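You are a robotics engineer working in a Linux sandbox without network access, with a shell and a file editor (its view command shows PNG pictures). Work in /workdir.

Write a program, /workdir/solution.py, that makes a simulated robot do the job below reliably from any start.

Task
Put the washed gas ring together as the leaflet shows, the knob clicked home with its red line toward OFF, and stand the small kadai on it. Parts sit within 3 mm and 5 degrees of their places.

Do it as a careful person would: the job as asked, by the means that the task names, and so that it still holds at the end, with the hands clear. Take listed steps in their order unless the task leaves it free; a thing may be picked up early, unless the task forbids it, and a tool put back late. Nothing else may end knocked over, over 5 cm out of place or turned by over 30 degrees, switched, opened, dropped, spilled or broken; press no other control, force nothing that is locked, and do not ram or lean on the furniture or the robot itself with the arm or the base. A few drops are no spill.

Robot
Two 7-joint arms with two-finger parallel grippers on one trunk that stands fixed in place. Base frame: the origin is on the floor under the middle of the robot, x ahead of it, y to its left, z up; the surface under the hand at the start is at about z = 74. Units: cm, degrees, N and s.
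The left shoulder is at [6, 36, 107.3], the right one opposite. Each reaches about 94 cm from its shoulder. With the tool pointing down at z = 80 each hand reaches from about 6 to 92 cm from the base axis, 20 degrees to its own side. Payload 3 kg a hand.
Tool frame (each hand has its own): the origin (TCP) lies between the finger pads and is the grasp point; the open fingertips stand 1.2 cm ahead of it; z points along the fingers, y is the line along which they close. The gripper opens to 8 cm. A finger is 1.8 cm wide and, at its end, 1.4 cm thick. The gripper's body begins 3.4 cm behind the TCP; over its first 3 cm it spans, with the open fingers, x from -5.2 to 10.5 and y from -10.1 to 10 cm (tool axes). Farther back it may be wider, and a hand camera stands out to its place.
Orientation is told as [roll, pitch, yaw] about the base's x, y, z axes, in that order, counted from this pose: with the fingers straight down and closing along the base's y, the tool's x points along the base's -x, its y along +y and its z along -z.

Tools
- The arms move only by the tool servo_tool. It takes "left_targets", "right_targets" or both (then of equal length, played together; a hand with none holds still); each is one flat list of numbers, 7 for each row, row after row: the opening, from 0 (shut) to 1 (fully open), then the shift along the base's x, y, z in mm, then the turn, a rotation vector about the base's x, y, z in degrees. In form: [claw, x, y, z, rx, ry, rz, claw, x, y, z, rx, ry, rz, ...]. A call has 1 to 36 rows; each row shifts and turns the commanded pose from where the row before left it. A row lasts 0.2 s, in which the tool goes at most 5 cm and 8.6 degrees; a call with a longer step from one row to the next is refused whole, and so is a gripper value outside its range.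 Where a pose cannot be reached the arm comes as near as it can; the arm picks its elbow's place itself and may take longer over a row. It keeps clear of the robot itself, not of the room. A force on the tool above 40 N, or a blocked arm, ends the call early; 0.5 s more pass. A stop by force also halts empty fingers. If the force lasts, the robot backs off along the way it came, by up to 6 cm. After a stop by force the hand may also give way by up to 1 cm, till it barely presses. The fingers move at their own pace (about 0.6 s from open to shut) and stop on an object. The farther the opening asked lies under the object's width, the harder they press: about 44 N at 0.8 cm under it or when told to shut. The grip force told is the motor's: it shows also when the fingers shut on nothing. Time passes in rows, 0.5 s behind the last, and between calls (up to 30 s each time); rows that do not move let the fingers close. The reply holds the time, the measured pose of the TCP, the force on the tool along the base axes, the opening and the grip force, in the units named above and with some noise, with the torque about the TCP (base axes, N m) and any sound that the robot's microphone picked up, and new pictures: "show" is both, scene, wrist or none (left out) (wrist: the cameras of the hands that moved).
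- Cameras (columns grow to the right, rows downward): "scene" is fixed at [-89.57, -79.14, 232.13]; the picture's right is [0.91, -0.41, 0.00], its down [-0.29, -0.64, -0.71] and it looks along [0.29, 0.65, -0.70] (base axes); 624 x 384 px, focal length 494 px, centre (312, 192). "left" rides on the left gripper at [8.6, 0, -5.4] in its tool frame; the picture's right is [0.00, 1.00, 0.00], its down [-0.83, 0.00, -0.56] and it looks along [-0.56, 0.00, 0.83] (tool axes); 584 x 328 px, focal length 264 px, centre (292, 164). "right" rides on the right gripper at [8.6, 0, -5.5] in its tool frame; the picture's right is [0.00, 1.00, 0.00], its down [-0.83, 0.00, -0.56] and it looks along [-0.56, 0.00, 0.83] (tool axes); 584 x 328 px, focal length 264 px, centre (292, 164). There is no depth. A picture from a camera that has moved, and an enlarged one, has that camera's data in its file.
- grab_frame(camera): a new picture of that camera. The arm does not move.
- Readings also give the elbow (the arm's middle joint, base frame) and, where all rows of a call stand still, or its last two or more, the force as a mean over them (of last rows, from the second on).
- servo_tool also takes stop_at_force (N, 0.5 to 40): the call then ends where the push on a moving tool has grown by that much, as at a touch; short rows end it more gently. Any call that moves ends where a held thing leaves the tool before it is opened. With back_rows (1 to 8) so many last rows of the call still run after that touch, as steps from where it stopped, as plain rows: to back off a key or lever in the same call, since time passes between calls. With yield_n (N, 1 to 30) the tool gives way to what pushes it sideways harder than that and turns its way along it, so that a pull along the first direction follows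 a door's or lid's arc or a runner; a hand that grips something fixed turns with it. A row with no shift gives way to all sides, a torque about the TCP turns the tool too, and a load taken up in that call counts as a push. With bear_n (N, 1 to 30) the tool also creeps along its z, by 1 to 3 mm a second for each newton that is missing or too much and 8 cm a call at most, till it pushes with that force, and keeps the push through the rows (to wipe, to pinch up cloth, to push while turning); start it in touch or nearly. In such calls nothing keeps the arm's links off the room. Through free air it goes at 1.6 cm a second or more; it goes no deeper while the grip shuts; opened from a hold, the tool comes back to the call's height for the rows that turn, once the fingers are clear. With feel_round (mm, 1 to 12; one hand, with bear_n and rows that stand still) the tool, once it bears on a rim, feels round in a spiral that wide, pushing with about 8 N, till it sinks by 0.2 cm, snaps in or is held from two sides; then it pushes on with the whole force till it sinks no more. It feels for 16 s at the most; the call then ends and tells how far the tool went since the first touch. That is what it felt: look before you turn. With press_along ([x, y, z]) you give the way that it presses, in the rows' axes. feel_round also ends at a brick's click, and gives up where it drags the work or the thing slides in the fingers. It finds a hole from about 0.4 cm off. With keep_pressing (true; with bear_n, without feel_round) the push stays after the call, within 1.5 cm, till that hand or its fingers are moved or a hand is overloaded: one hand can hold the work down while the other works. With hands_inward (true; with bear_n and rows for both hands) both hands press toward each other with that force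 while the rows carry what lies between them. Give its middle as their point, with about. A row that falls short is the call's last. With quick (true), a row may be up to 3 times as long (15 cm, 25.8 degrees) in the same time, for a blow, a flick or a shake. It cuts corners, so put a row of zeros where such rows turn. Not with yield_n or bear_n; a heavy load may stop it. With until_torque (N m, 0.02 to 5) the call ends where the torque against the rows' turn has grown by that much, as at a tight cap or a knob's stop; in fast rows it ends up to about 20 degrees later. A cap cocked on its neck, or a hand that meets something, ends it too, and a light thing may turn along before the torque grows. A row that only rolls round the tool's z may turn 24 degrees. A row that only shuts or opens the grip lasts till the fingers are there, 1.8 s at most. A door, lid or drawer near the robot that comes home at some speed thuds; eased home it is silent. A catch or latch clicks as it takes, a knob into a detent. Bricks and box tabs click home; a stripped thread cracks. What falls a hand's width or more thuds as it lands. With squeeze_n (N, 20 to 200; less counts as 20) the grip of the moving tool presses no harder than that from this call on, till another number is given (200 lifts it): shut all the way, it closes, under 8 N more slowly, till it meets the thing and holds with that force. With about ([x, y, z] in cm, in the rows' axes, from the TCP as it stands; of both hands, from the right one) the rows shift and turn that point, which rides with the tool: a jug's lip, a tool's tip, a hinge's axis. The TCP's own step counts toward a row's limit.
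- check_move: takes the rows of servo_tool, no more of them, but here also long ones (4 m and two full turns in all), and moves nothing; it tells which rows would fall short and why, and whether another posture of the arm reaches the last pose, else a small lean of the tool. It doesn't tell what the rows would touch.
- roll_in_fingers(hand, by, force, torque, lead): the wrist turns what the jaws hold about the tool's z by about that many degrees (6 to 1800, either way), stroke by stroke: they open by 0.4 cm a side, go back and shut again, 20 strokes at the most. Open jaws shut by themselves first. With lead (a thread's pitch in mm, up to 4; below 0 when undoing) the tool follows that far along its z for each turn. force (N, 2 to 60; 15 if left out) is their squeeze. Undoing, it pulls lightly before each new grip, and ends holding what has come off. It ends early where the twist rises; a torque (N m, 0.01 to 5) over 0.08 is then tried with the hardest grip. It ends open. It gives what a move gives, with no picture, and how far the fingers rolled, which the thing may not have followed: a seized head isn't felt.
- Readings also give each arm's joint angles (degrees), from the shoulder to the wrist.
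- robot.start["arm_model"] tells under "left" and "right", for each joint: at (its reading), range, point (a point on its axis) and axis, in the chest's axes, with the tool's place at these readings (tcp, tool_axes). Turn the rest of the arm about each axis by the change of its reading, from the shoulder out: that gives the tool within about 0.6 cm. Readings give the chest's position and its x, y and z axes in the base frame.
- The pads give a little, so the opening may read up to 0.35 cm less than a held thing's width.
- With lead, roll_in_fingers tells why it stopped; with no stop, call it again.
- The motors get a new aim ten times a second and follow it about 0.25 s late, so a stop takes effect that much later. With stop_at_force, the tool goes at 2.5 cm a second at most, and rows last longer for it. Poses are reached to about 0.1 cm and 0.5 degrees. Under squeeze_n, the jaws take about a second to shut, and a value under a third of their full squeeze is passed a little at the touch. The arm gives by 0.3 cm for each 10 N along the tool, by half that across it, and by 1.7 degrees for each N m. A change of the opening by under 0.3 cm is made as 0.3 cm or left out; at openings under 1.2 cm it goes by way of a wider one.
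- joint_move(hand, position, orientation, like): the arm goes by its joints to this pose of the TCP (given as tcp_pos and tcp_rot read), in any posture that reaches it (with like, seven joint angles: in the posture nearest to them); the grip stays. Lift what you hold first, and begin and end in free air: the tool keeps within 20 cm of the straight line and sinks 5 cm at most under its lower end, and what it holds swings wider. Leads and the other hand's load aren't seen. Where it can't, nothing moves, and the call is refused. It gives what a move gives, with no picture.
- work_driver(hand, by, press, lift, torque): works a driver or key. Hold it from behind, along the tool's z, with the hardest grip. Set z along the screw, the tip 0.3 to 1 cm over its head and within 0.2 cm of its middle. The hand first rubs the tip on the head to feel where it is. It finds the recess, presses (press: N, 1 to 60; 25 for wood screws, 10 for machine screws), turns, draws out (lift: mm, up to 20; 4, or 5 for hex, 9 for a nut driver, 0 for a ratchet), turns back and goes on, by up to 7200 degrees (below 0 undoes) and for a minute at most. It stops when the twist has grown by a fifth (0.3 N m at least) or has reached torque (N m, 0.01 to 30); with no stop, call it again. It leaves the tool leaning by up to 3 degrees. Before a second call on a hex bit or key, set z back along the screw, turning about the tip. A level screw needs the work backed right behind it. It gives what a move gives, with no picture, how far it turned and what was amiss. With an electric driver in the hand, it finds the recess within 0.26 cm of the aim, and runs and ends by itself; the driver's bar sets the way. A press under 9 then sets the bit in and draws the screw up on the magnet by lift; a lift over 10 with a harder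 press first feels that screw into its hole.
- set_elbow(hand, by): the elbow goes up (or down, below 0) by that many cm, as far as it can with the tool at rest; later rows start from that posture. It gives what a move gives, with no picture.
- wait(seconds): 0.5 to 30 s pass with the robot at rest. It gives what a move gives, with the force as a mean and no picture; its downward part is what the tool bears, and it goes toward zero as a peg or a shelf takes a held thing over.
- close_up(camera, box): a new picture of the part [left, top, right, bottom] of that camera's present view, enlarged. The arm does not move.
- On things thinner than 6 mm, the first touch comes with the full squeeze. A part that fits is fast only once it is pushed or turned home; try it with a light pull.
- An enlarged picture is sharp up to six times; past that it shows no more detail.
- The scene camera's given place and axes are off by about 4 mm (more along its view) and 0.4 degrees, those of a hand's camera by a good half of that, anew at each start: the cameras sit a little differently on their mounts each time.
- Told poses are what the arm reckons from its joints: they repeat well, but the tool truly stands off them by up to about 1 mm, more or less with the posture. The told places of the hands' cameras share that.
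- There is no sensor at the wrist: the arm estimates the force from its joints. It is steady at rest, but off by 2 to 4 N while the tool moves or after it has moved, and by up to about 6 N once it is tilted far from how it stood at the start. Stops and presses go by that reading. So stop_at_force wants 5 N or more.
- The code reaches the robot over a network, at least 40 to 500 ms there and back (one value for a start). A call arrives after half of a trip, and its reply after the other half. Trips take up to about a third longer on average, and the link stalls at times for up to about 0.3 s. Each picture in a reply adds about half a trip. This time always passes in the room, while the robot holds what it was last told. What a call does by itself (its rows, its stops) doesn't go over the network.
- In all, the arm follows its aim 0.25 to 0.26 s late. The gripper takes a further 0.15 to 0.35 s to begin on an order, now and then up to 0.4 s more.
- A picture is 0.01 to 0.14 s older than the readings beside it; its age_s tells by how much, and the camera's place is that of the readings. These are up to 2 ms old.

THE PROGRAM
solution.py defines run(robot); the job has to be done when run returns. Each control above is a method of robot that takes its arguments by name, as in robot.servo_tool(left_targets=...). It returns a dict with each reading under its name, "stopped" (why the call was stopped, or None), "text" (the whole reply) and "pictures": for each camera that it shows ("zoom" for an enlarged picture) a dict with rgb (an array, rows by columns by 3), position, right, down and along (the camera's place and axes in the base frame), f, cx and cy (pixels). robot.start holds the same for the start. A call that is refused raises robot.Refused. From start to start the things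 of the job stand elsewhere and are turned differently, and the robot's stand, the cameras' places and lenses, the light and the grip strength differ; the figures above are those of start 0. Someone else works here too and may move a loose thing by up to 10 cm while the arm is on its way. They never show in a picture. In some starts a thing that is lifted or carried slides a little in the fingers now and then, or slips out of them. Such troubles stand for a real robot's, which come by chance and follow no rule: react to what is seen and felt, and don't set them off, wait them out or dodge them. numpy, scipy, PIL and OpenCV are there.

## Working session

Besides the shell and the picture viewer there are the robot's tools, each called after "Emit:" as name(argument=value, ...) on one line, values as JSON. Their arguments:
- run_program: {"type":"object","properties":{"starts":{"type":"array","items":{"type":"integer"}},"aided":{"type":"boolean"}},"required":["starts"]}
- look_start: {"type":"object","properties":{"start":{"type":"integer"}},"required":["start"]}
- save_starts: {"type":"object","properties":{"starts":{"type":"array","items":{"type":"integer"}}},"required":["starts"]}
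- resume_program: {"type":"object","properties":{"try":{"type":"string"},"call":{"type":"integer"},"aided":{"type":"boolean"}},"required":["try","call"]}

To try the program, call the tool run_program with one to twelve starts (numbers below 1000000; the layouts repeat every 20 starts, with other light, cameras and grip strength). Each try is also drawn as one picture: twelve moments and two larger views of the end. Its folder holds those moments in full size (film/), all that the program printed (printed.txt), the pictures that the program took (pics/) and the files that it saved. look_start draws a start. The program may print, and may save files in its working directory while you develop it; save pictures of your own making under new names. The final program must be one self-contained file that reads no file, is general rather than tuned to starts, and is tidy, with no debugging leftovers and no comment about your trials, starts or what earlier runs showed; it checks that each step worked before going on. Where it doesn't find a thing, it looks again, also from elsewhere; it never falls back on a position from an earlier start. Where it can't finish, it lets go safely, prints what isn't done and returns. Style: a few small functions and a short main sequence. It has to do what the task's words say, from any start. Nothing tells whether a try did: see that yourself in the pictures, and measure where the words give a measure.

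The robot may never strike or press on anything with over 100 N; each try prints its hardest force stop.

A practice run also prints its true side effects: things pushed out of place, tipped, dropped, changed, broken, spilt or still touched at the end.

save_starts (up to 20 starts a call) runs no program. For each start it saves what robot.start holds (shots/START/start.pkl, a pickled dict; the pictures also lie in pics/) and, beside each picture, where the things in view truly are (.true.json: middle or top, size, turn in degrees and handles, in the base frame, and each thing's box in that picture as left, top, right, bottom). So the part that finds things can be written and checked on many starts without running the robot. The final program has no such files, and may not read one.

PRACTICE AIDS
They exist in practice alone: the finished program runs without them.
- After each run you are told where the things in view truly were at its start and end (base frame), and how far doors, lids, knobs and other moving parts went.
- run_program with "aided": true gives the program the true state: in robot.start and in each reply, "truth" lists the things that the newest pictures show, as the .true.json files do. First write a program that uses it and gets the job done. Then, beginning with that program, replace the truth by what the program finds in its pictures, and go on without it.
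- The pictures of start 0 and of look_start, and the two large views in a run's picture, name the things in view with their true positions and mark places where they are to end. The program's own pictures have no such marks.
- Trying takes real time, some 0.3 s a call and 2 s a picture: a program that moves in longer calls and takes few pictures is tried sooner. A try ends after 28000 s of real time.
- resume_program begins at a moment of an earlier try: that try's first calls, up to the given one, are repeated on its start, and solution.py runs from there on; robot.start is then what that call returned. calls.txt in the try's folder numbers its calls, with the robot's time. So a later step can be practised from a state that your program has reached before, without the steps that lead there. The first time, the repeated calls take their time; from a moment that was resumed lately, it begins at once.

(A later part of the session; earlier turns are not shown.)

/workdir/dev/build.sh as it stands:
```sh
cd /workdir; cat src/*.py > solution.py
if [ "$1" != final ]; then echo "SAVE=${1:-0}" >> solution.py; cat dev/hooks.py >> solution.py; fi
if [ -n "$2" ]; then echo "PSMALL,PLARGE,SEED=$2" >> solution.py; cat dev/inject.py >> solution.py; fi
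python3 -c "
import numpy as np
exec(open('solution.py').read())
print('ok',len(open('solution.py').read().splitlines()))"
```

Emit:
run_program(starts=[1300,1301,1302,1303,1304,1305,1306,1307,1308,1309,1310,1311])

```text
start 1300: the program ran to its end; ended at 344 s after 264 calls; force stops 0; side effects: none; picture: runs/050_start1300/film.png
truly, at the start (base frame, cm): single gas ring middle [50.4, 29.3, 78.2], turned -90.0 degrees; round drip tray middle [37.3, 65.9, 75.0], turned -90.0 degrees; grey burner base middle [41.3, 7.5, 75.5], turned -90.0 degrees; brass flame ring middle [34.3, 1.5, 75.0], turned -90.0 degrees; black burner top middle [41.4, -4.5, 75.1], turned -90.0 degrees; four prong pot rest middle [54.1, 57.2, 77.4], turned -90.0 degrees; small aluminium kadai middle [54.9, -1.3, 77.5], turned -90.0 degrees; black gas ring knob middle [30.5, -18.4, 75.2], turned -154.0 degrees; teal drying tray middle [46.9, -1.3, 74.6], turned -90.0 degrees; blue drying tray middle [46.5, 60.8, 74.6], turned -90.0 degrees; gas ring leaflet middle [77.7, 32.4, 87.3], turned -94.0 degrees; yellow napkin middle [66.1, -31.0, 74.6], its own corners [[58.6, -30.8, 74.1], [48.4, -40.4, 74.2], [67.1, -24.8, 74.2], [85.5, -24.3, 74.9]], 54% lying open
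truly, at the end (base frame, cm): single gas ring middle [50.4, 29.3, 78.2], turned -90.0 degrees; round drip tray middle [53.2, 29.2, 80.6], turned -82.0 degrees; four prong pot rest middle [53.2, 29.3, 83.0], turned -91.0 degrees; small aluminium kadai middle [53.3, 29.2, 89.1], turned -89.0 degrees; black gas ring knob middle [40.5, 21.8, 81.5], turned -91.0 degrees; blue drying tray middle [46.5, 60.8, 74.6], turned -90.0 degrees
the part has slipped out of the fingers

start 1301: the program ran to its end; ended at 366 s after 269 calls; force stops 0; side effects: none; picture: runs/050_start1301/film.png
truly, at the start (base frame, cm): single gas ring middle [52.9, 17.3, 78.2], turned 92.0 degrees; round drip tray middle [35.8, 53.9, 75.0], turned -91.0 degrees; grey burner base middle [40.6, -2.6, 75.5], turned 111.0 degrees; brass flame ring middle [34.9, -10.8, 75.0], turned -88.0 degrees; black burner top middle [42.1, -16.5, 75.1], turned -88.0 degrees; four prong pot rest middle [52.5, 44.9, 77.4], turned -91.0 degrees; small aluminium kadai middle [55.9, -9.5, 77.5], turned -90.0 degrees; black gas ring knob middle [37.2, -25.1, 75.6], turned -12.0 degrees; teal drying tray middle [47.5, -13.1, 74.6], turned -88.0 degrees; gas ring leaflet middle [78.0, 18.0, 87.3], turned -90.0 degrees; blue drying tray middle [44.9, 48.6, 74.6], turned -91.0 degrees; yellow napkin middle [66.1, -40.9, 74.6], its own corners [[58.7, -40.8, 74.1], [48.4, -50.4, 74.2], [67.1, -34.7, 74.2], [85.5, -34.3, 74.9]], 54% lying open
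truly, at the end (base frame, cm): single gas ring middle [52.9, 17.3, 78.2], turned 92.0 degrees; round drip tray middle [50.0, 17.2, 80.6], turned -88.0 degrees; grey burner base middle [50.0, 17.2, 82.3], turned 123.0 degrees; brass flame ring middle [50.0, 17.2, 83.5], turned -86.0 degrees; black burner top middle [50.0, 17.2, 84.2], turned -88.0 degrees; four prong pot rest middle [50.0, 17.2, 83.0], turned -88.0 degrees; small aluminium kadai middle [50.1, 17.1, 89.1], turned -87.0 degrees; blue drying tray middle [44.9, 48.6, 74.6], turned -91.0 degrees
the burner top has been moved

start 1302: the program ran to its end; ended at 376 s after 242 calls; force stops 0; side effects: none; picture: runs/050_start1302/film.png
truly, at the start (base frame, cm): single gas ring middle [66.6, 18.1, 78.2], turned -80.0 degrees; round drip tray middle [54.3, 56.8, 75.0], turned -90.0 degrees; grey burner base middle [56.5, -3.2, 75.5], turned -90.0 degrees; brass flame ring middle [48.6, -10.6, 75.0], turned 6.0 degrees; black burner top middle [56.5, -15.2, 75.1], turned -90.0 degrees; four prong pot rest middle [71.1, 47.9, 77.4], turned -90.0 degrees; small aluminium kadai middle [70.0, -12.0, 77.5], turned -90.0 degrees; black gas ring knob middle [62.4, -28.8, 75.2], turned -171.0 degrees; teal drying tray middle [62.0, -12.0, 74.6], turned -90.0 degrees; yellow napkin middle [81.1, -40.9, 74.6], its own corners [[73.7, -40.8, 74.1], [63.4, -50.4, 74.2], [82.1, -34.7, 74.2], [100.5, -34.3, 74.9]], 54% lying open
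truly, at the end (base frame, cm): single gas ring middle [66.6, 18.1, 78.2], turned -80.0 degrees; round drip tray middle [69.3, 18.5, 80.6], turned -78.0 degrees; four prong pot rest middle [69.4, 18.7, 83.0], turned -80.0 degrees; small aluminium kadai middle [69.4, 18.6, 89.1], turned -80.0 degrees; black gas ring knob middle [58.3, 8.9, 81.5], turned -79.0 degrees

start 1303: the program ran to its end; ended at 479 s after 300 calls; force stops 0; side effects: none; picture: runs/050_start1303/film.png
truly, at the start (base frame, cm): single gas ring middle [53.4, 12.5, 78.2], turned -100.0 degrees; round drip tray middle [42.0, 51.2, 75.0], turned -88.0 degrees; grey burner base middle [44.9, -7.7, 75.5], turned -17.0 degrees; brass flame ring middle [38.8, -16.3, 75.0], turned 180.0 degrees; black burner top middle [46.1, -21.6, 75.1], turned -94.0 degrees; four prong pot rest middle [60.2, 51.1, 77.4], turned -95.0 degrees; small aluminium kadai middle [59.8, -19.5, 77.5], turned -94.0 degrees; black gas ring knob middle [46.8, -28.3, 75.6], turned -90.0 degrees; gas ring leaflet middle [82.7, 12.9, 87.3], turned -90.0 degrees; teal drying tray middle [51.8, -18.9, 74.6], turned -94.0 degrees; yellow napkin middle [71.1, -46.0, 74.6], its own corners [[63.6, -45.8, 74.1], [53.4, -55.4, 74.2], [72.1, -39.8, 74.2], [90.5, -39.3, 74.9]], 54% lying open
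truly, at the end (base frame, cm): single gas ring middle [53.4, 12.5, 78.2], turned -100.0 degrees; round drip tray middle [56.2, 12.1, 80.6], turned -99.0 degrees; grey burner base middle [56.2, 12.1, 82.3], turned 0.0 degrees; brass flame ring middle [56.2, 12.1, 83.5], turned 168.0 degrees; black burner top middle [56.1, 12.1, 84.2], turned -107.0 degrees; four prong pot rest middle [56.2, 12.2, 83.0], turned -99.0 degrees; small aluminium kadai middle [56.2, 12.3, 89.1], turned -99.0 degrees; black gas ring knob middle [42.4, 6.8, 81.5], turned -99.0 degrees; blue drying tray middle [51.3, 46.2, 74.6], turned -88.0 degrees
the part has slipped out of the fingers
the part has slipped out of the fingers

start 1304: the program ran to its end; ended at 382 s after 232 calls; force stops 0; side effects: none; picture: runs/050_start1304/film.png
truly, at the start (base frame, cm): single gas ring middle [46.1, 12.5, 78.2], turned -82.0 degrees; round drip tray middle [38.7, 48.8, 75.0], turned -92.0 degrees; grey burner base middle [42.1, -12.9, 75.5], turned 88.0 degrees; black burner top middle [41.5, -20.2, 75.1], turned -90.0 degrees; four prong pot rest middle [55.1, 39.3, 77.4], turned -92.0 degrees; small aluminium kadai middle [55.0, -17.0, 77.5], turned -90.0 degrees; black gas ring knob middle [33.1, -34.5, 75.2], turned 98.0 degrees; teal drying tray middle [47.0, -17.0, 74.6], turned -90.0 degrees; gas ring leaflet middle [78.3, 11.8, 87.3], turned -89.0 degrees; yellow napkin middle [66.1, -45.9, 74.6], its own corners [[58.7, -45.8, 74.1], [48.4, -55.4, 74.2], [67.1, -39.7, 74.2], [85.5, -39.3, 74.9]], 54% lying open; blue drying tray middle [47.6, 43.2, 74.6], turned -92.0 degrees
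truly, at the end (base frame, cm): single gas ring middle [46.1, 12.5, 78.2], turned -82.0 degrees; round drip tray middle [48.9, 12.9, 80.6], turned -84.0 degrees; grey burner base middle [48.9, 12.9, 82.3], turned 93.0 degrees; brass flame ring middle [48.9, 12.9, 83.5], turned -80.0 degrees; black burner top middle [48.9, 12.9, 84.2], turned -83.0 degrees; four prong pot rest middle [48.9, 12.9, 83.0], turned -83.0 degrees; small aluminium kadai middle [49.1, 12.9, 89.1], turned -83.0 degrees; blue drying tray middle [47.6, 43.2, 74.6], turned -92.0 degrees

start 1305: the program ran to its end; ended at 308 s after 231 calls; force stops 0; side effects: none; picture: runs/050_start1305/film.png
truly, at the start (base frame, cm): single gas ring middle [42.9, 28.3, 78.2], turned -88.0 degrees; round drip tray middle [38.8, 68.0, 75.0], turned -91.0 degrees; grey burner base middle [41.9, 4.0, 75.5], turned 89.0 degrees; brass flame ring middle [33.8, 7.3, 75.0], turned 9.0 degrees; black burner top middle [40.8, -4.5, 75.1], turned -91.0 degrees; four prong pot rest middle [55.6, 59.0, 77.4], turned -91.0 degrees; small aluminium kadai middle [54.4, -1.6, 77.5], turned -91.0 degrees; black gas ring knob middle [39.8, -13.0, 75.6], turned -154.0 degrees; teal drying tray middle [46.4, -1.4, 74.6], turned -91.0 degrees; blue drying tray middle [48.0, 62.7, 74.6], turned -91.0 degrees
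truly, at the end (base frame, cm): single gas ring middle [42.9, 28.3, 78.2], turned -88.0 degrees; round drip tray middle [45.7, 28.3, 80.6], turned -90.0 degrees; four prong pot rest middle [45.6, 28.3, 83.0], turned -88.0 degrees; small aluminium kadai middle [45.6, 28.4, 89.1], turned -88.0 degrees; black gas ring knob middle [33.3, 20.4, 81.5], turned -87.0 degrees; blue drying tray middle [48.0, 62.7, 74.6], turned -91.0 degrees

start 1306: the program ran to its end; ended at 358 s after 259 calls; force stops 0; side effects: none; picture: runs/050_start1306/film.png
truly, at the start (base frame, cm): single gas ring middle [44.9, 12.6, 78.2], turned -96.0 degrees; round drip tray middle [38.1, 48.4, 75.0], turned -93.0 degrees; grey burner base middle [41.5, -8.2, 75.5], turned -90.0 degrees; brass flame ring middle [34.5, -14.2, 75.0], turned -90.0 degrees; black burner top middle [41.5, -20.2, 75.1], turned -90.0 degrees; four prong pot rest middle [54.4, 38.8, 77.4], turned -93.0 degrees; small aluminium kadai middle [55.0, -17.0, 77.5], turned -90.0 degrees; black gas ring knob middle [37.3, -33.1, 75.2], turned -66.0 degrees; gas ring leaflet middle [78.0, 14.5, 87.3], turned -91.0 degrees; yellow napkin middle [66.1, -45.9, 74.6], its own corners [[58.7, -45.8, 74.1], [48.4, -55.4, 74.2], [67.1, -39.7, 74.2], [85.5, -39.3, 74.9]], 54% lying open; teal drying tray middle [47.0, -17.0, 74.6], turned -90.0 degrees; blue drying tray middle [47.0, 42.8, 74.6], turned -93.0 degrees
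truly, at the end (base frame, cm): single gas ring middle [44.9, 12.6, 78.2], turned -96.0 degrees; round drip tray middle [47.7, 12.2, 80.6], turned -98.0 degrees; grey burner base middle [47.7, 12.4, 82.3], turned -92.0 degrees; brass flame ring middle [47.7, 12.4, 83.5], turned -96.0 degrees; black burner top middle [47.7, 12.4, 84.2], turned -86.0 degrees; four prong pot rest middle [47.7, 12.3, 83.0], turned -96.0 degrees; small aluminium kadai middle [47.6, 12.3, 89.1], turned -98.0 degrees; black gas ring knob middle [34.3, 6.3, 81.5], turned -97.0 degrees; blue drying tray middle [47.0, 42.8, 74.6], turned -93.0 degrees
the burner top has been moved

start 1307: the program ran to its end; ended at 308 s after 241 calls; force stops 0; side effects: none; picture: runs/050_start1307/film.png
truly, at the start (base frame, cm): single gas ring middle [66.5, 8.0, 78.2], turned -101.0 degrees; round drip tray middle [54.3, 47.4, 75.0], turned -90.0 degrees; grey burner base middle [56.5, -13.2, 75.5], turned -90.0 degrees; brass flame ring middle [49.5, -19.2, 75.0], turned -90.0 degrees; black burner top middle [56.5, -25.2, 75.1], turned -90.0 degrees; four prong pot rest middle [71.0, 38.6, 77.4], turned -90.0 degrees; small aluminium kadai middle [70.0, -22.0, 77.5], turned -90.0 degrees; black gas ring knob middle [60.4, -38.8, 75.2], turned 173.0 degrees; teal drying tray middle [62.0, -22.0, 74.6], turned -90.0 degrees; blue drying tray middle [63.4, 42.2, 74.6], turned -90.0 degrees
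truly, at the end (base frame, cm): single gas ring middle [66.5, 8.0, 78.2], turned -101.0 degrees; round drip tray middle [69.1, 7.4, 80.6], turned -102.0 degrees; grey burner base middle [69.2, 7.5, 82.3], turned -99.0 degrees; brass flame ring middle [69.1, 7.6, 83.5], turned -104.0 degrees; black burner top middle [69.0, 7.6, 84.2], turned -71.0 degrees; four prong pot rest middle [69.0, 7.6, 83.0], turned -101.0 degrees; small aluminium kadai middle [69.2, 7.6, 89.1], turned -102.0 degrees; black gas ring knob middle [55.4, 2.5, 81.5], turned -101.0 degrees

start 1308: the program ran to its end; ended at 384 s after 262 calls; force stops 0; side effects: none; picture: runs/050_start1308/film.png
truly, at the start (base frame, cm): single gas ring middle [50.8, 14.0, 78.2], turned -83.0 degrees; round drip tray middle [36.0, 49.4, 75.0], turned -88.0 degrees; grey burner base middle [41.9, -7.3, 75.5], turned -87.0 degrees; brass flame ring middle [34.5, -12.2, 75.0], turned -97.0 degrees; black burner top middle [42.5, -19.2, 75.1], turned -87.0 degrees; four prong pot rest middle [53.1, 41.3, 77.4], turned -88.0 degrees; small aluminium kadai middle [55.8, -15.4, 77.5], turned -87.0 degrees; black gas ring knob middle [32.2, -34.3, 75.2], turned -89.0 degrees; teal drying tray middle [47.8, -15.8, 74.6], turned -87.0 degrees; gas ring leaflet middle [78.0, 13.0, 87.3], turned -90.0 degrees; yellow napkin middle [66.1, -46.0, 74.6], its own corners [[58.6, -45.8, 74.1], [48.4, -55.4, 74.2], [67.1, -39.8, 74.2], [85.5, -39.3, 74.9]], 54% lying open; blue drying tray middle [45.4, 44.6, 74.6], turned -88.0 degrees
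truly, at the end (base frame, cm): single gas ring middle [50.8, 14.0, 78.2], turned -83.0 degrees; round drip tray middle [53.5, 14.2, 80.6], turned -82.0 degrees; grey burner base middle [53.6, 14.3, 82.3], turned -79.0 degrees; brass flame ring middle [53.6, 14.3, 83.5], turned -92.0 degrees; black burner top middle [53.6, 14.3, 84.2], turned -74.0 degrees; four prong pot rest middle [53.5, 14.3, 83.0], turned -84.0 degrees; small aluminium kadai middle [53.7, 14.3, 89.1], turned -84.0 degrees; blue drying tray middle [45.4, 44.6, 74.6], turned -88.0 degrees
the knob has been moved

start 1309: the program ran to its end; ended at 899 s after 594 calls; force stops 0; side effects: none; picture: runs/050_start1309/film.png
truly, at the start (base frame, cm): single gas ring middle [57.3, 18.4, 78.2], turned -176.0 degrees; round drip tray middle [42.9, 58.6, 75.0], turned -97.0 degrees; grey burner base middle [46.5, -3.2, 75.5], turned -90.0 degrees; brass flame ring middle [38.5, -7.9, 75.0], turned -170.0 degrees; black burner top middle [46.5, -15.2, 75.1], turned -90.0 degrees; four prong pot rest middle [58.5, 47.9, 77.4], turned -97.0 degrees; small aluminium kadai middle [60.0, -12.0, 77.5], turned -90.0 degrees; black gas ring knob middle [37.0, -20.6, 75.6], turned -50.0 degrees; teal drying tray middle [52.0, -12.0, 74.6], turned -90.0 degrees; yellow napkin middle [71.1, -40.9, 74.6], its own corners [[63.7, -40.8, 74.1], [53.4, -50.4, 74.2], [72.1, -34.7, 74.2], [90.5, -34.3, 74.9]], 54% lying open; gas ring leaflet middle [81.2, 9.3, 87.3], turned -90.0 degrees
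truly, at the end (base frame, cm): single gas ring middle [57.3, 18.5, 78.2], turned -176.0 degrees; round drip tray middle [57.4, 15.6, 80.6], turned -92.0 degrees; grey burner base middle [57.4, 15.7, 82.3], turned -91.0 degrees; four prong pot rest middle [57.3, 15.8, 83.0], turned -87.0 degrees; small aluminium kadai middle [57.4, 15.7, 89.1], turned 3.0 degrees; black gas ring knob middle [49.2, 27.7, 81.5], turned -177.0 degrees; blue drying tray middle [51.4, 52.4, 74.6], turned -97.0 degrees
the knob does not go onto its seat
the knob does not go onto its seat
the knob does not go onto its seat
the knob does not go onto its seat

start 1310: the program ran to its end; ended at 317 s after 239 calls; force stops 0; side effects: none; picture: runs/050_start1310/film.png
truly, at the start (base frame, cm): single gas ring middle [54.0, 22.9, 78.2], turned -84.0 degrees; round drip tray middle [46.7, 60.5, 75.0], turned -93.0 degrees; grey burner base middle [51.9, 2.9, 75.5], turned -90.0 degrees; brass flame ring middle [44.9, -3.1, 75.0], turned -90.0 degrees; black burner top middle [51.9, -9.1, 75.1], turned -90.0 degrees; four prong pot rest middle [63.0, 50.9, 77.4], turned -93.0 degrees; small aluminium kadai middle [65.4, -5.9, 77.5], turned -90.0 degrees; black gas ring knob middle [43.7, -16.5, 75.6], turned -4.0 degrees; teal drying tray middle [57.4, -5.9, 74.6], turned -90.0 degrees; blue drying tray middle [55.6, 54.9, 74.6], turned -93.0 degrees; yellow napkin middle [76.1, -35.9, 74.6], its own corners [[68.7, -35.8, 74.1], [58.4, -45.4, 74.2], [77.1, -29.7, 74.2], [95.5, -29.3, 74.9]], 54% lying open; gas ring leaflet middle [87.5, 19.7, 87.3], turned -92.0 degrees
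truly, at the end (base frame, cm): single gas ring middle [54.0, 22.9, 78.2], turned -84.0 degrees; round drip tray middle [56.7, 23.2, 80.6], turned -89.0 degrees; four prong pot rest middle [56.8, 23.2, 83.0], turned -84.0 degrees; small aluminium kadai middle [56.8, 23.3, 89.1], turned -84.0 degrees; black gas ring knob middle [45.0, 14.4, 81.5], turned -85.0 degrees; blue drying tray middle [55.6, 54.9, 74.6], turned -93.0 degrees

start 1311: the program ran to its end; ended at 325 s after 232 calls; force stops 0; side effects: none; picture: runs/050_start1311/film.png
truly, at the start (base frame, cm): single gas ring middle [45.5, 13.2, 78.2], turned 100.0 degrees; round drip tray middle [38.0, 49.9, 75.0], turned -93.0 degrees; grey burner base middle [42.5, -9.0, 75.5], turned -95.0 degrees; brass flame ring middle [35.0, -14.4, 75.0], turned -95.0 degrees; black burner top middle [41.5, -21.0, 75.1], turned -95.0 degrees; four prong pot rest middle [54.4, 40.3, 77.4], turned -93.0 degrees; small aluminium kadai middle [55.2, -18.9, 77.5], turned -95.0 degrees; black gas ring knob middle [34.6, -28.3, 75.6], turned 110.0 degrees; gas ring leaflet middle [78.0, 13.0, 87.3], turned -90.0 degrees; teal drying tray middle [47.2, -18.3, 74.6], turned -95.0 degrees; yellow napkin middle [66.1, -46.0, 74.6], its own corners [[58.6, -45.8, 74.1], [48.4, -55.4, 74.2], [67.1, -39.8, 74.2], [85.5, -39.3, 74.9]], 54% lying open; blue drying tray middle [47.0, 44.3, 74.6], turned -93.0 degrees
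truly, at the end (base frame, cm): single gas ring middle [45.5, 13.2, 78.2], turned 101.0 degrees; round drip tray middle [42.6, 12.7, 80.6], turned -113.0 degrees; four prong pot rest middle [42.7, 12.7, 83.0], turned -79.0 degrees; small aluminium kadai middle [42.8, 12.7, 89.1], turned -79.0 degrees; blue drying tray middle [47.0, 44.3, 74.6], turned -93.0 degrees
```

```bash
cd /workdir; ls runs/050_start1309; cat runs/050_start1309/printed.txt; sed -n 160,240p runs/050_start1309/calls.txt | cut -c1-220; cat dev/seq.py
```

```text
calls.txt
film
film.png
pics
printed.txt
solution.py
the knob does not go onto its seat
the knob does not go onto its seat
the knob does not go onto its seat
the knob does not go onto its seat
160 217.2 s close_up
161 220.0 s servo_tool
162 220.1 s grab_frame
163 220.5 s close_up
164 224.1 s servo_tool
165 225.6 s servo_tool
166 227.7 s servo_tool
167 227.8 s grab_frame
168 228.2 s close_up
169 229.5 s servo_tool
170 231.2 s servo_tool
171 237.1 s servo_tool
172 237.2 s grab_frame
173 237.5 s close_up
174 238.0 s close_up
175 238.3 s close_up
176 239.9 s servo_tool
177 240.0 s grab_frame
178 240.4 s close_up
179 242.6 s servo_tool
180 244.4 s servo_tool
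181 245.6 s servo_tool
182 246.9 s servo_tool
183 248.1 s servo_tool
184 249.6 s servo_tool
185 251.1 s servo_tool
186 251.2 s grab_frame
187 251.6 s close_up
188 252.0 s close_up
189 252.3 s close_up
190 253.9 s servo_tool
191 254.0 s grab_frame
192 254.4 s close_up
193 256.3 s servo_tool
194 258.5 s servo_tool
195 259.7 s servo_tool
196 261.0 s servo_tool
197 262.2 s servo_tool
198 263.7 s servo_tool
199 265.1 s servo_tool
200 265.3 s grab_frame
201 265.6 s close_up
202 266.1 s close_up
203 266.4 s close_up
204 267.9 s servo_tool
205 268.1 s grab_frame
206 268.4 s close_up
207 270.6 s servo_tool
208 272.8 s servo_tool
209 274.0 s servo_tool
210 275.4 s servo_tool
211 276.6 s servo_tool
212 278.1 s servo_tool
213 279.6 s servo_tool
214 285.6 s servo_tool
215 287.5 s servo_tool
216 291.1 s servo_tool
217 292.6 s servo_tool
218 294.7 s servo_tool
219 296.1 s servo_tool
220 298.6 s servo_tool
221 304.9 s servo_tool
222 307.5 s servo_tool
223 311.8 s servo_tool
224 311.9 s grab_frame
225 312.2 s grab_frame
226 321.4 s servo_tool
227 321.6 s check_move
228 324.8 s servo_tool
229 325.0 s grab_frame
230 325.2 s close_up
231 329.4 s servo_tool
232 329.5 s grab_frame
233 329.8 s close_up
234 333.9 s servo_tool
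235 334.1 s grab_frame
236 334.3 s close_up
237 339.6 s servo_tool
238 346.1 s servo_tool
239 346.2 s check_move
240 352.7 s servo_tool
import sys,glob,json
for d in sys.argv[1:]:
    js=[j for j in sorted(glob.glob('runs/'+d+'/pics/*.json')) if 'zoom' not in j and 'scene' not in j]
    print(d,len(js),' '.join('%s%s:%.0f'%(j.split('/')[-1][:3],j.split('/')[-1][4],json.load(open(j))['position'][2]) for j in js[4:]))
```

```bash
cd /workdir; ls runs/050_start1309/pics | grep png | sed -n 60,130p | tr '\n' ' '; python3 dev/seq.py 050_start1309
```

```text
158_left.png 159_zoom.png 164_left.png 165_zoom.png 169_left.png 170_zoom.png 171_zoom.png 173_left.png 174_zoom.png 183_left.png 184_zoom.png 188_left.png 189_zoom.png 191_left.png 192_zoom.png 197_left.png 198_zoom.png 203_left.png 204_zoom.png 205_zoom.png 206_zoom.png 208_left.png 209_zoom.png 218_left.png 219_zoom.png 220_zoom.png 221_zoom.png 223_left.png 224_zoom.png 233_left.png 234_zoom.png 235_zoom.png 236_zoom.png 238_left.png 239_zoom.png 260_left.png 261_right.png 265_right.png 266_zoom.png 269_right.png 270_zoom.png 272_right.png 273_zoom.png 280_left.png 281_zoom.png 283_left.png 284_zoom.png 288_left.png 289_zoom.png 294_left.png 295_zoom.png 296_zoom.png 297_zoom.png 299_left.png 300_zoom.png 308_left.png 309_zoom.png 310_zoom.png 311_zoom.png 313_left.png 314_zoom.png 323_left.png 324_zoom.png 325_zoom.png 326_zoom.png 328_left.png 329_zoom.png 349_left.png 350_right.png 354_right.png 355_zoom.png 050_start1309 107 012l:90 016l:85 022l:83 029l:92 033l:90 043l:95 049l:90 052l:85 059l:83 065l:96 070l:92 079l:96 086l:89 089l:85 096l:83 102l:98 106l:93 116l:98 122l:90 125l:85 131l:83 137l:99 141l:94 150l:99 155l:93 158l:89 164l:87 169l:99 173l:94 183l:99 188l:90 191l:85 197l:84 203l:96 208l:91 218l:96 223l:91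 233l:96 238l:91 260l:122 261r:122 265r:95 269r:95 272r:95 280l:90 283l:85 288l:84 294l:96 299l:91 308l:96 313l:91 323l:96 328l:91 349l:122 350r:122 354r:95 357r:95 361r:95 368l:90 371l:85 377l:84 382l:96 387l:91 397l:96 402l:91 411l:96 416l:91 437l:122 438r:122 442r:95 445r:95 448r:95 456l:90 459l:85 464l:84 470l:96 475l:91 484l:96 489l:91 498l:96 503l:92 524l:122 525r:122 529r:95 532r:95 535r:95 543l:90 546l:85 551l:84 556l:96 561l:91 570l:96 575l:91 585l:96 590l:91 614l:96 619l:97 622l:86 627l:85 632l:100 636l:98 643l:98 646l:109
```

View /workdir/runs/050_start1309/film.png

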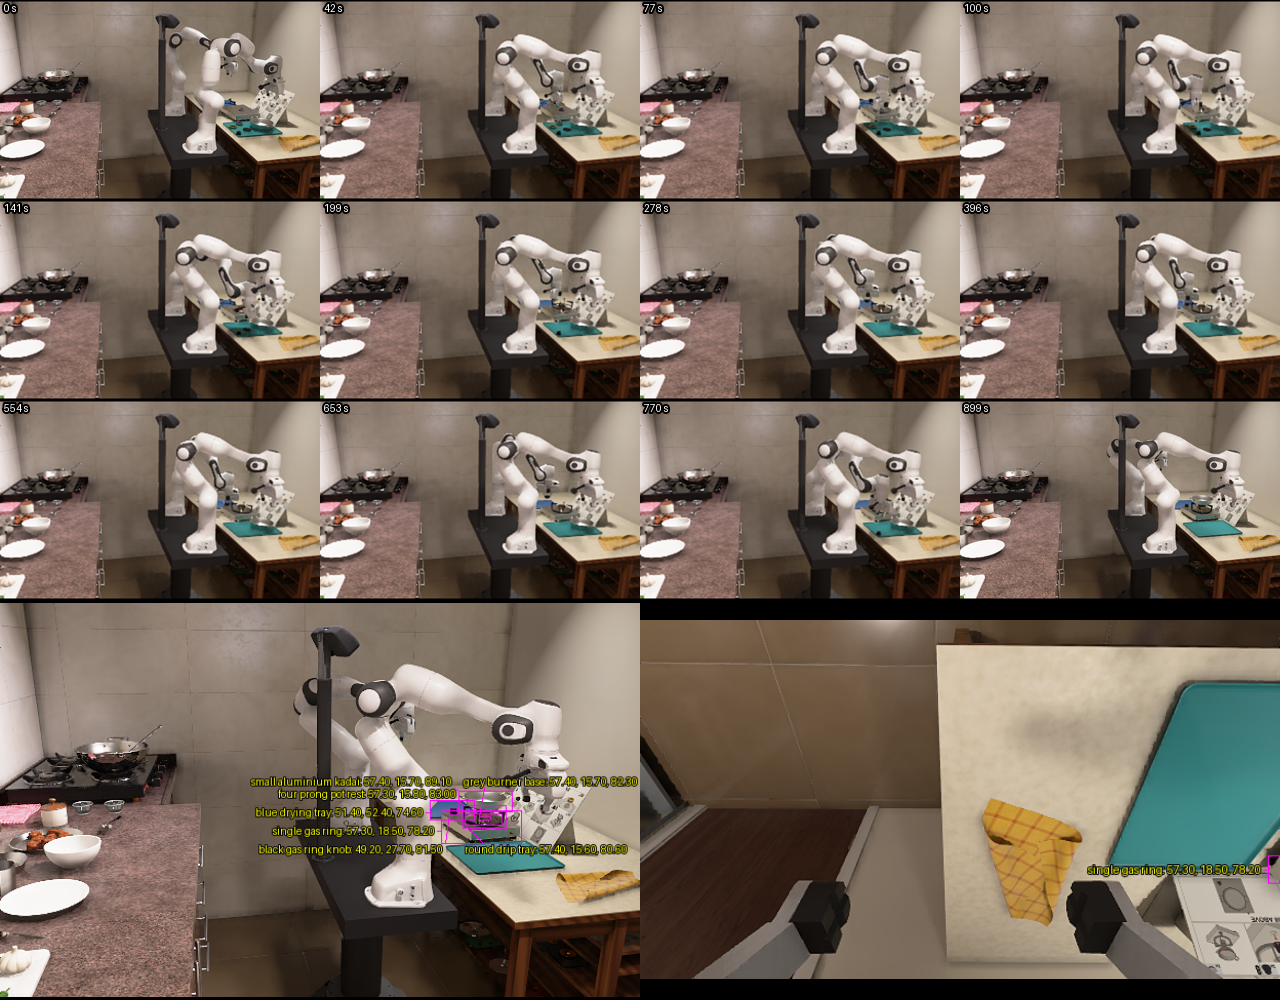

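```bash
cd /workdir; sh dev/build.sh 1
```

```text
ok 1306
```

Emit:
run_program(starts=[1309], aided=true)

```text
start 1309: the program ran to its end; ended at 603 s after 409 calls; force stops 0; side effects: none; picture: runs/051_start1309/film.png
truly, at the start (base frame, cm): single gas ring middle [57.3, 18.4, 78.2], turned -176.0 degrees; round drip tray middle [42.9, 58.6, 75.0], turned -97.0 degrees; grey burner base middle [46.5, -3.2, 75.5], turned -90.0 degrees; brass flame ring middle [38.5, -7.9, 75.0], turned -170.0 degrees; black burner top middle [46.5, -15.2, 75.1], turned -90.0 degrees; four prong pot rest middle [58.5, 47.9, 77.4], turned -97.0 degrees; small aluminium kadai middle [60.0, -12.0, 77.5], turned -90.0 degrees; black gas ring knob middle [37.0, -20.6, 75.6], turned -50.0 degrees; teal drying tray middle [52.0, -12.0, 74.6], turned -90.0 degrees; yellow napkin middle [71.1, -40.9, 74.6], its own corners [[63.7, -40.8, 74.1], [53.4, -50.4, 74.2], [72.1, -34.7, 74.2], [90.5, -34.3, 74.9]], 54% lying open; gas ring leaflet middle [81.2, 9.3, 87.3], turned -90.0 degrees
truly, at the end (base frame, cm): single gas ring middle [57.3, 18.4, 78.2], turned -176.0 degrees; round drip tray middle [57.4, 15.6, 80.6], turned -92.0 degrees; grey burner base middle [57.5, 15.7, 82.3], turned -86.0 degrees; black burner top middle [57.4, 15.7, 84.2], turned -84.0 degrees; four prong pot rest middle [57.4, 15.7, 83.0], turned -85.0 degrees; small aluminium kadai middle [57.3, 15.7, 89.1], turned 3.0 degrees; black gas ring knob middle [49.2, 27.7, 81.5], turned -177.0 degrees; blue drying tray middle [51.4, 52.3, 74.6], turned -97.0 degrees

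 593.5 #405    see l o082 kadai score 0.64 vis 0.53 [57.36 15.74 85.95 | -0.0 -0.0 93.0]  err [ 0.06  0.04 -0.05] yaw 0.0 truetilt 0
 596.3 #408    see l o083 kadai score 0.65 vis 0.80 [57.28 15.72 85.92 | 0.0 -0.0 92.1]  err [-0.02  0.02 -0.08] yaw -0.9 truetilt 0
 596.3 #408 SEATED kadai [0.04 0.09 -0.07 | 0.0 -0.0 -2.2] TRUE [-0.1 -0.2  0. ] yaw -1 tilt 0
 602.6 #409 END cpu 52
```

```bash
cd /workdir; sed -n '/grip knob/,/SEATED knob/p' runs/051_start1309/printed.txt | cut -c1-170; grep -E "see . o[0-9]+ stove" runs/051_start1309/printed.txt | head -6 | cut -c1-170
```

```text
 208.3 #156 grip knob left [37.04 -20.65 76.35 | 0.0 -0.0 16.5] seat [48.95 27.67 80.29 | 0.0 0.0 4.3] lean 0 z 1.95 clear 0.5
 215.0 #160    see l o036 knob score 0.50 vis 0.72 [37.01 -20.58 74.30 | -0.0 0.0 129.8]  err [ 0.01  0.02 -0.1 ] yaw -0.2 truetilt 0
 218.4 #163    see l o037 knob score 0.53 vis 0.72 [37.00 -20.57 74.30 | -0.0 0.0 129.7]  err [-0.    0.03 -0.1 ] yaw -0.3 truetilt 0
 224.5 #165    open 0 w 2.74 F [-0.7 -1.4  3. ]
 226.6 #168    see l o038 knob score 0.58 vis 0.55 [37.06 -20.54 76.31 | -0.9 0.1 130.0]  err [-0.04  0.06 -0.09] yaw -0.0 truetilt 0
 236.2 #173    see l o039 knob score 0.55 vis 0.55 [48.88 27.46 88.29 | -2.0 0.2 4.8]  err [-0.02 -0.04 -0.01] yaw -0.2 truetilt 1
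 236.2 #173    held [0.07 0.02 -1.90 | -3.0 0.6 112.8] was [0.00 0.01 -1.88 | -1.1 0.4 112.6] w 2.74
 236.2 #174    see l o040 stove score 0.43 vis 0.51 [52.38 28.14 79.99 | -0.0 0.0 -87.0]  err [-0.05  0.25 -0.01] yaw -1.0 truetilt 0
 239.0 #178    see l o041 knob score 0.58 vis 0.55 [49.11 28.00 83.51 | -0.3 -0.1 2.9]  err [ 0.01 -0.    0.01] yaw -0.1 truetilt 3
 243.3 #180    feel off [-0.    0.02  0.21] F [-0.8 -1.6  4.4]
 244.6 #181    ! servo_tool stopped in row 3 (left hand): the force on the tool changed by as much as was asked; the c None
 245.8 #182    ! servo_tool stopped in row 3 (left hand): the force on the tool changed by as much as was asked; the c None
 247.1 #183    ! servo_tool stopped in row 3 (left hand): the force on the tool changed by as much as was asked; the c None
 247.1 #183    feel off [-0.03  0.03  0.92] F [-0.5 -2.1  1.3]
 250.1 #187    see l o042 knob score 0.59 vis 0.55 [48.93 27.25 88.29 | -0.2 -0.1 4.3]  err [ 0.03  0.05 -0.01] yaw 0.3 truetilt 3
 250.1 #188    see l o043 stove score 0.42 vis 0.49 [52.44 28.10 79.99 | -0.0 0.0 -87.1]  err [ 0.02  0.22 -0.01] yaw -1.1 truetilt 0
 252.9 #192    see l o044 knob score 0.56 vis 0.55 [49.15 27.90 83.45 | -0.3 0.1 3.1]  err [-0.05  0.    0.05] yaw 0.1 truetilt 3
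 257.6 #194    ! servo_tool stopped in row 6 (left hand): the force on the tool changed by as much as was asked; the c None
 257.6 #194    feel off [0.02 0.01 0.22] F [-0.7 -0.3  2.1]
 258.8 #195    ! servo_tool stopped in row 3 (left hand): the force on the tool changed by as much as was asked; the c None
 260.0 #196    ! servo_tool stopped in row 3 (left hand): the force on the tool changed by as much as was asked; the c None
 261.4 #197    ! servo_tool stopped in row 3 (left hand): the force on the tool changed by as much as was asked; the c None
 261.4 #197    feel off [0.04 0.01 0.92] F [-0.7  0.3  0.5]
 264.3 #201    see l o045 knob score 0.59 vis 0.55 [48.91 27.16 88.36 | 0.3 -0.1 4.3]  err [ 0.01 -0.04  0.06] yaw 0.3 truetilt 3
 264.3 #202    see l o046 stove score 0.39 vis 0.48 [52.42 28.10 79.99 | -0.0 0.0 -87.0]  err [-0.01  0.22 -0.01] yaw -1.0 truetilt 0
 267.1 #206    see l o047 knob score 0.56 vis 0.55 [49.10 27.92 83.43 | 0.3 0.1 3.3]  err [-0.    0.02  0.03] yaw 0.3 truetilt 3
 271.7 #208    ! servo_tool stopped in row 6 (left hand): the force on the tool changed by as much as was asked; the c None
 271.7 #208    feel off [0.03 0.06 0.22] F [ 0.2 -1.9  1. ]
 273.0 #209    ! servo_tool stopped in row 3 (left hand): the force on the tool changed by as much as was asked; the c None
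 274.3 #210    ! servo_tool stopped in row 3 (left hand): the force on the tool changed by as much as was asked; the c None
 275.6 #211    ! servo_tool stopped in row 3 (left hand): the force on the tool changed by as much as was asked; the c None
 275.6 #211    feel off [0.03 0.05 0.92] F [ 0.4 -1.6  0.7]
 277.1 #212 SETBACK the knob does not go onto its seat [49.11, 27.86, 86.32]
the knob does not go onto its seat
 290.2 #216    feel off [ 0.05 -0.01  0.05] F [0.3 0.6 2.4]
 291.6 #217    open 4.2 w 4.16 F [-0.4 -1.1  1.8]
 310.8 #225 spots knob [[37.0, -20.8, 74.6], [64.2, 14.8, 82.3], [56.7, 5.9, 81.7], [52.4, 7.3, 81.7]] true [37.0, -20.6, 75.6] tilt 0 age 0
 333.4 #236 EXAMINE knob ['o048'] score 0.65 (array([ 37. , -20.7,  74.7]), 'tilt 0') true [37.0, -20.6, 75.6] tilt 0 age 0
 345.4 #239 grip knob left [36.99 -20.67 76.36 | -0.4 0.0 17.7] seat [48.81 27.84 80.30 | 0.0 0.0 4.0] lean 0 z 1.95 clear 0.4
 353.5 #243    see l o051 knob score 0.53 vis 0.72 [37.00 -20.63 74.31 | 0.0 0.0 130.4]  err [ 0.   -0.03 -0.09] yaw -0.6 truetilt 0
 356.8 #246    see l o052 knob score 0.52 vis 0.72 [36.88 -20.60 74.33 | 0.0 0.0 130.7]  err [-0.12  0.   -0.07] yaw -0.3 truetilt 0
 362.8 #248    open 0 w 2.74 F [-2.1  0.   1.3]
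 364.9 #251    see l o053 knob score 0.59 vis 0.57 [37.00 -20.67 76.29 | -1.9 0.6 130.6]  err [ 0.    0.03 -0.11] yaw -0.4 truetilt 0
 364.9 #251    held [0.02 0.01 -2.03 | -2.0 0.5 112.5] was [-0.00 0.00 -1.95 | 0.0 0.0 112.5] w 2.74
 374.3 #256    see l o054 knob score 0.56 vis 0.56 [48.76 27.48 88.25 | -0.7 0.1 4.0]  err [-0.04 -0.02 -0.05] yaw -0.0 truetilt 2
 374.3 #257    see l o055 stove score 0.43 vis 0.51 [52.37 28.18 79.99 | -0.0 0.0 -86.9]  err [-0.06  0.29 -0.01] yaw -0.9 truetilt 0
 377.1 #261    see l o056 knob score 0.57 vis 0.56 [49.15 27.85 83.53 | -0.3 -0.0 3.1]  err [0.05 0.05 0.03] yaw 0.1 truetilt 3
 381.4 #263    feel off [0.01 0.04 0.21] F [-0.5 -0.6  7.2]
 382.6 #264    ! servo_tool stopped in row 3 (left hand): the force on the tool changed by as much as was asked; the c None
 383.8 #265    ! servo_tool stopped in row 3 (left hand): the force on the tool changed by as much as was asked; the c None
 385.1 #266    ! servo_tool stopped in row 3 (left hand): the force on the tool changed by as much as was asked; the c None
 385.1 #266    feel off [0.01 0.03 0.91] F [-0.7  0.   1.7]
 388.1 #270    see l o057 knob score 0.56 vis 0.57 [48.77 27.48 88.33 | 1.5 -0.6 3.8]  err [-0.03  0.08  0.03] yaw -0.2 truetilt 2
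 388.1 #270    held [-0.01 0.02 -2.03 | -1.0 -0.0 112.8] was [0.06 0.02 -2.04 | -2.9 0.5 112.6] w 2.74
 388.1 #271    see l o058 stove score 0.41 vis 0.51 [52.40 28.12 79.99 | -0.0 0.0 -87.0]  err [-0.02  0.24 -0.01] yaw -1.0 truetilt 0
 390.9 #275    see l o059 knob score 0.55 vis 0.56 [49.12 27.86 83.52 | -1.9 0.3 3.3]  err [ 0.02 -0.04 -0.08] yaw 0.3 truetilt 1
 390.9 #275    held [0.04 0.03 -2.03 | -2.9 0.1 113.1] was [-0.01 0.02 -2.03 | -1.0 -0.0 112.8] w 2.74
 395.2 #277    feel off [0.02 0.04 0.21] F [-2.6 -0.7  6.1]
 396.4 #278    ! servo_tool stopped in row 3 (left hand): the force on the tool changed by as much as was asked; the c None
 397.7 #279    ! servo_tool stopped in row 3 (left hand): the force on the tool changed by as much as was asked; the c None
 399.0 #280    ! servo_tool stopped in row 3 (left hand): the force on the tool changed by as much as was asked; the c None
 399.0 #280    feel off [0.01 0.04 0.91] F [-0.5 -0.7  2.9]
 401.9 #284    see l o060 knob score 0.56 vis 0.57 [48.88 27.42 88.29 | 0.2 0.5 4.5]  err [-0.02  0.02 -0.01] yaw 0.5 truetilt 3
 401.9 #285    see l o061 stove score 0.40 vis 0.49 [52.41 28.10 79.99 | -0.0 0.0 -86.9]  err [-0.02  0.22 -0.01] yaw -0.9 truetilt 0
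 404.7 #289    see l o062 knob score 0.56 vis 0.57 [49.08 27.91 83.46 | -0.2 -0.1 3.2]  err [-0.02  0.01  0.06] yaw 1.2 truetilt 2
 410.1 #292    ! servo_tool stopped in row 3 (left hand): the force on the tool changed by as much as was asked; the c None
 411.4 #293    ! servo_tool stopped in row 3 (left hand): the force on the tool changed by as much as was asked; the c None
 412.8 #294    ! servo_tool stopped in row 4 (left hand): the force on the tool changed by as much as was asked; the c None
 412.8 #294    feel off [ 0.01 -0.09  0.59] F [-0.7 -3.9  1.7]
 414.2 #295 SETBACK the knob does not go onto its seat [49.13, 27.84, 86.27]
the knob does not go onto its seat
 427.5 #299    feel off [ 0.05 -0.04  0.05] F [-0.5  0.   5.8]
 429.0 #300    open 4.2 w 4.26 F [1.  1.1 2.7]
 448.1 #308 spots knob [[37.1, -20.8, 74.6], [51.9, 7.4, 82.3], [64.2, 14.8, 82.3], [56.8, 5.9, 81.7]] true [37.0, -20.7, 75.6] tilt 0 age 0
 471.3 #319 EXAMINE knob ['o063'] score 0.65 (array([ 37.1, -20.7,  74.6]), 'tilt 1') true [37.0, -20.7, 75.6] tilt 0 age 0
 483.7 #322 grip knob left [37.05 -20.71 76.33 | -0.6 -0.3 17.4] seat [48.79 27.88 80.30 | 0.0 0.0 4.1] lean 0 z 1.95 clear 0.5
 491.8 #326    see l o066 knob score 0.53 vis 0.72 [37.08 -20.67 74.31 | 0.0 0.0 129.9]  err [ 0.08  0.03 -0.09] yaw -0.1 truetilt 0
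 495.2 #329    see l o067 knob score 0.52 vis 0.72 [37.05 -20.69 74.30 | -0.0 0.0 129.7]  err [ 0.05  0.01 -0.1 ] yaw -0.3 truetilt 0
 501.7 #331    open 0 w 2.74 F [-1.  -0.8  0.4]
 503.7 #334    see l o068 knob score 0.56 vis 0.55 [37.10 -20.58 76.27 | -2.6 0.6 130.4]  err [ 0.1   0.02 -0.13] yaw 0.4 truetilt 0
 503.7 #334    held [0.05 0.01 -1.89 | -2.5 0.8 112.7] was [-0.00 0.00 -1.95 | 0.0 0.0 112.5] w 2.74
 513.4 #339    see l o069 knob score 0.56 vis 0.55 [48.74 27.50 88.30 | 0.0 -0.2 4.5]  err [ 0.04  0.   -0.  ] yaw 0.5 truetilt 2
 513.4 #340    see l o070 stove score 0.42 vis 0.49 [52.00 28.01 79.99 | -0.0 0.0 -85.1]  err [-0.43  0.13 -0.01] yaw 0.9 truetilt 0
 516.3 #344    see l o071 knob score 0.57 vis 0.55 [48.69 27.78 83.46 | -0.2 -0.2 4.6]  err [-0.01 -0.02 -0.04] yaw 0.6 truetilt 2
 520.7 #346    feel off [-0.02 -0.01  0.2 ] F [-0.6 -0.6  6.3]
 521.9 #347    ! servo_tool stopped in row 3 (left hand): the force on the tool changed by as much as was asked; the c None
 523.1 #348    ! servo_tool stopped in row 3 (left hand): the force on the tool changed by as much as was asked; the c None
 524.5 #349    ! servo_tool stopped in row 3 (left hand): the force on the tool changed by as much as was asked; the c None
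 524.5 #349    feel off [-0.01 -0.01  0.9 ] F [-0.2  0.5  2. ]
 527.4 #353    see l o072 knob score 0.59 vis 0.55 [48.75 27.54 88.35 | 0.1 0.2 4.1]  err [0.05 0.04 0.05] yaw 0.1 truetilt 2
 527.4 #354    see l o073 stove score 0.41 vis 0.49 [52.40 28.11 79.99 | -0.0 0.0 -86.9]  err [-0.03  0.23 -0.01] yaw -0.9 truetilt 0
 530.4 #358    see l o074 knob score 0.60 vis 0.55 [49.11 27.71 83.46 | -0.4 -0.3 3.2]  err [0.01 0.01 0.06] yaw 0.2 truetilt 2
 535.8 #361    ! servo_tool stopped in row 3 (left hand): the force on the tool changed by as much as was asked; the c None
 537.1 #362    ! servo_tool stopped in row 3 (left hand): the force on the tool changed by as much as was asked; the c None
 538.4 #363    feel off [ 0.01 -0.01  0.16] F [-0.1 -5.5  2.7]
 545.3 #371    ! servo_tool  snap
 545.3 #371    row [49.15 27.73 82.13] [-2.3 -3.8 12.3] 2.74
 548.4 #373    open 4.2 w 4.16 F [ 1.  -1.1  1.5]
 552.0 #377    see l o075 knob score 0.55 vis 0.72 [49.13 27.73 80.25 | -0.0 0.0 2.1]  err [-0.07  0.03 -0.05] yaw -0.9 truetilt 0
 552.0 #377 SEATED knob [-0.01 -0.03 -0.04 | -0.0 0.0 -1.0] TRUE [0.07 0.04 0.  ] yaw -1 tilt 0
  39.9 #25    see l o005 stove score 0.50 vis 0.63 [52.33 27.92 79.99 | -0.0 0.0 -86.5]  err [-0.1   0.04 -0.01] yaw -0.5 truetilt 0
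  78.7 #55    see l o012 stove score 0.68 vis 0.50 [52.20 27.91 79.99 | -0.0 0.0 -85.3]  err [-0.23  0.03 -0.01] yaw 0.7 truetilt 0
 118.0 #85    see l o019 stove score 0.53 vis 0.72 [52.21 27.92 79.99 | -0.0 0.0 -85.5]  err [-0.21  0.04 -0.01] yaw 0.5 truetilt 0
 157.6 #115    see l o026 stove score 0.58 vis 0.68 [52.33 27.99 79.97 | -0.0 0.0 -86.1]  err [-0.1   0.1  -0.03] yaw -0.1 truetilt 0
 194.7 #144    see l o033 stove score 0.45 vis 0.59 [52.41 27.93 79.97 | -0.0 0.0 -86.2]  err [-0.02  0.05 -0.03] yaw -0.2 truetilt 0
 236.2 #174    see l o040 stove score 0.43 vis 0.51 [52.38 28.14 79.99 | -0.0 0.0 -87.0]  err [-0.05  0.25 -0.01] yaw -1.0 truetilt 0
```

```bash
cd /workdir; ls runs/051_start1309/pics | grep png | awk -F_ '$1>=200 && $1<=225' | tr '\n' ' '; python3 - <<'E'
from PIL import Image
import glob
d='/workdir/runs/051_start1309/'
fs=[d+'o040_stove.jpg',d+'o070_stove.jpg']+sorted(glob.glob(d+'pics/20[3-9]_*.png'))[:4]
print(fs)
ims=[Image.open(f).convert('RGB') for f in fs]
w,h=730,410
M=Image.new('RGB',(2*w,3*h))
for k,i in enumerate(ims): M.paste(i.resize((w,h)),((k%2)*w,(k//2)*h))
M.save('/workdir/dev/m1.png')
E
```

```text
203_left.png 204_zoom.png 205_zoom.png 206_zoom.png 208_left.png 209_zoom.png 218_left.png 219_zoom.png 220_zoom.png 221_zoom.png 223_left.png 224_zoom.png ['/workdir/runs/051_start1309/o040_stove.jpg', '/workdir/runs/051_start1309/o070_stove.jpg', '/workdir/runs/051_start1309/pics/203_left.png', '/workdir/runs/051_start1309/pics/204_zoom.png', '/workdir/runs/051_start1309/pics/205_zoom.png', '/workdir/runs/051_start1309/pics/206_zoom.png']
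```

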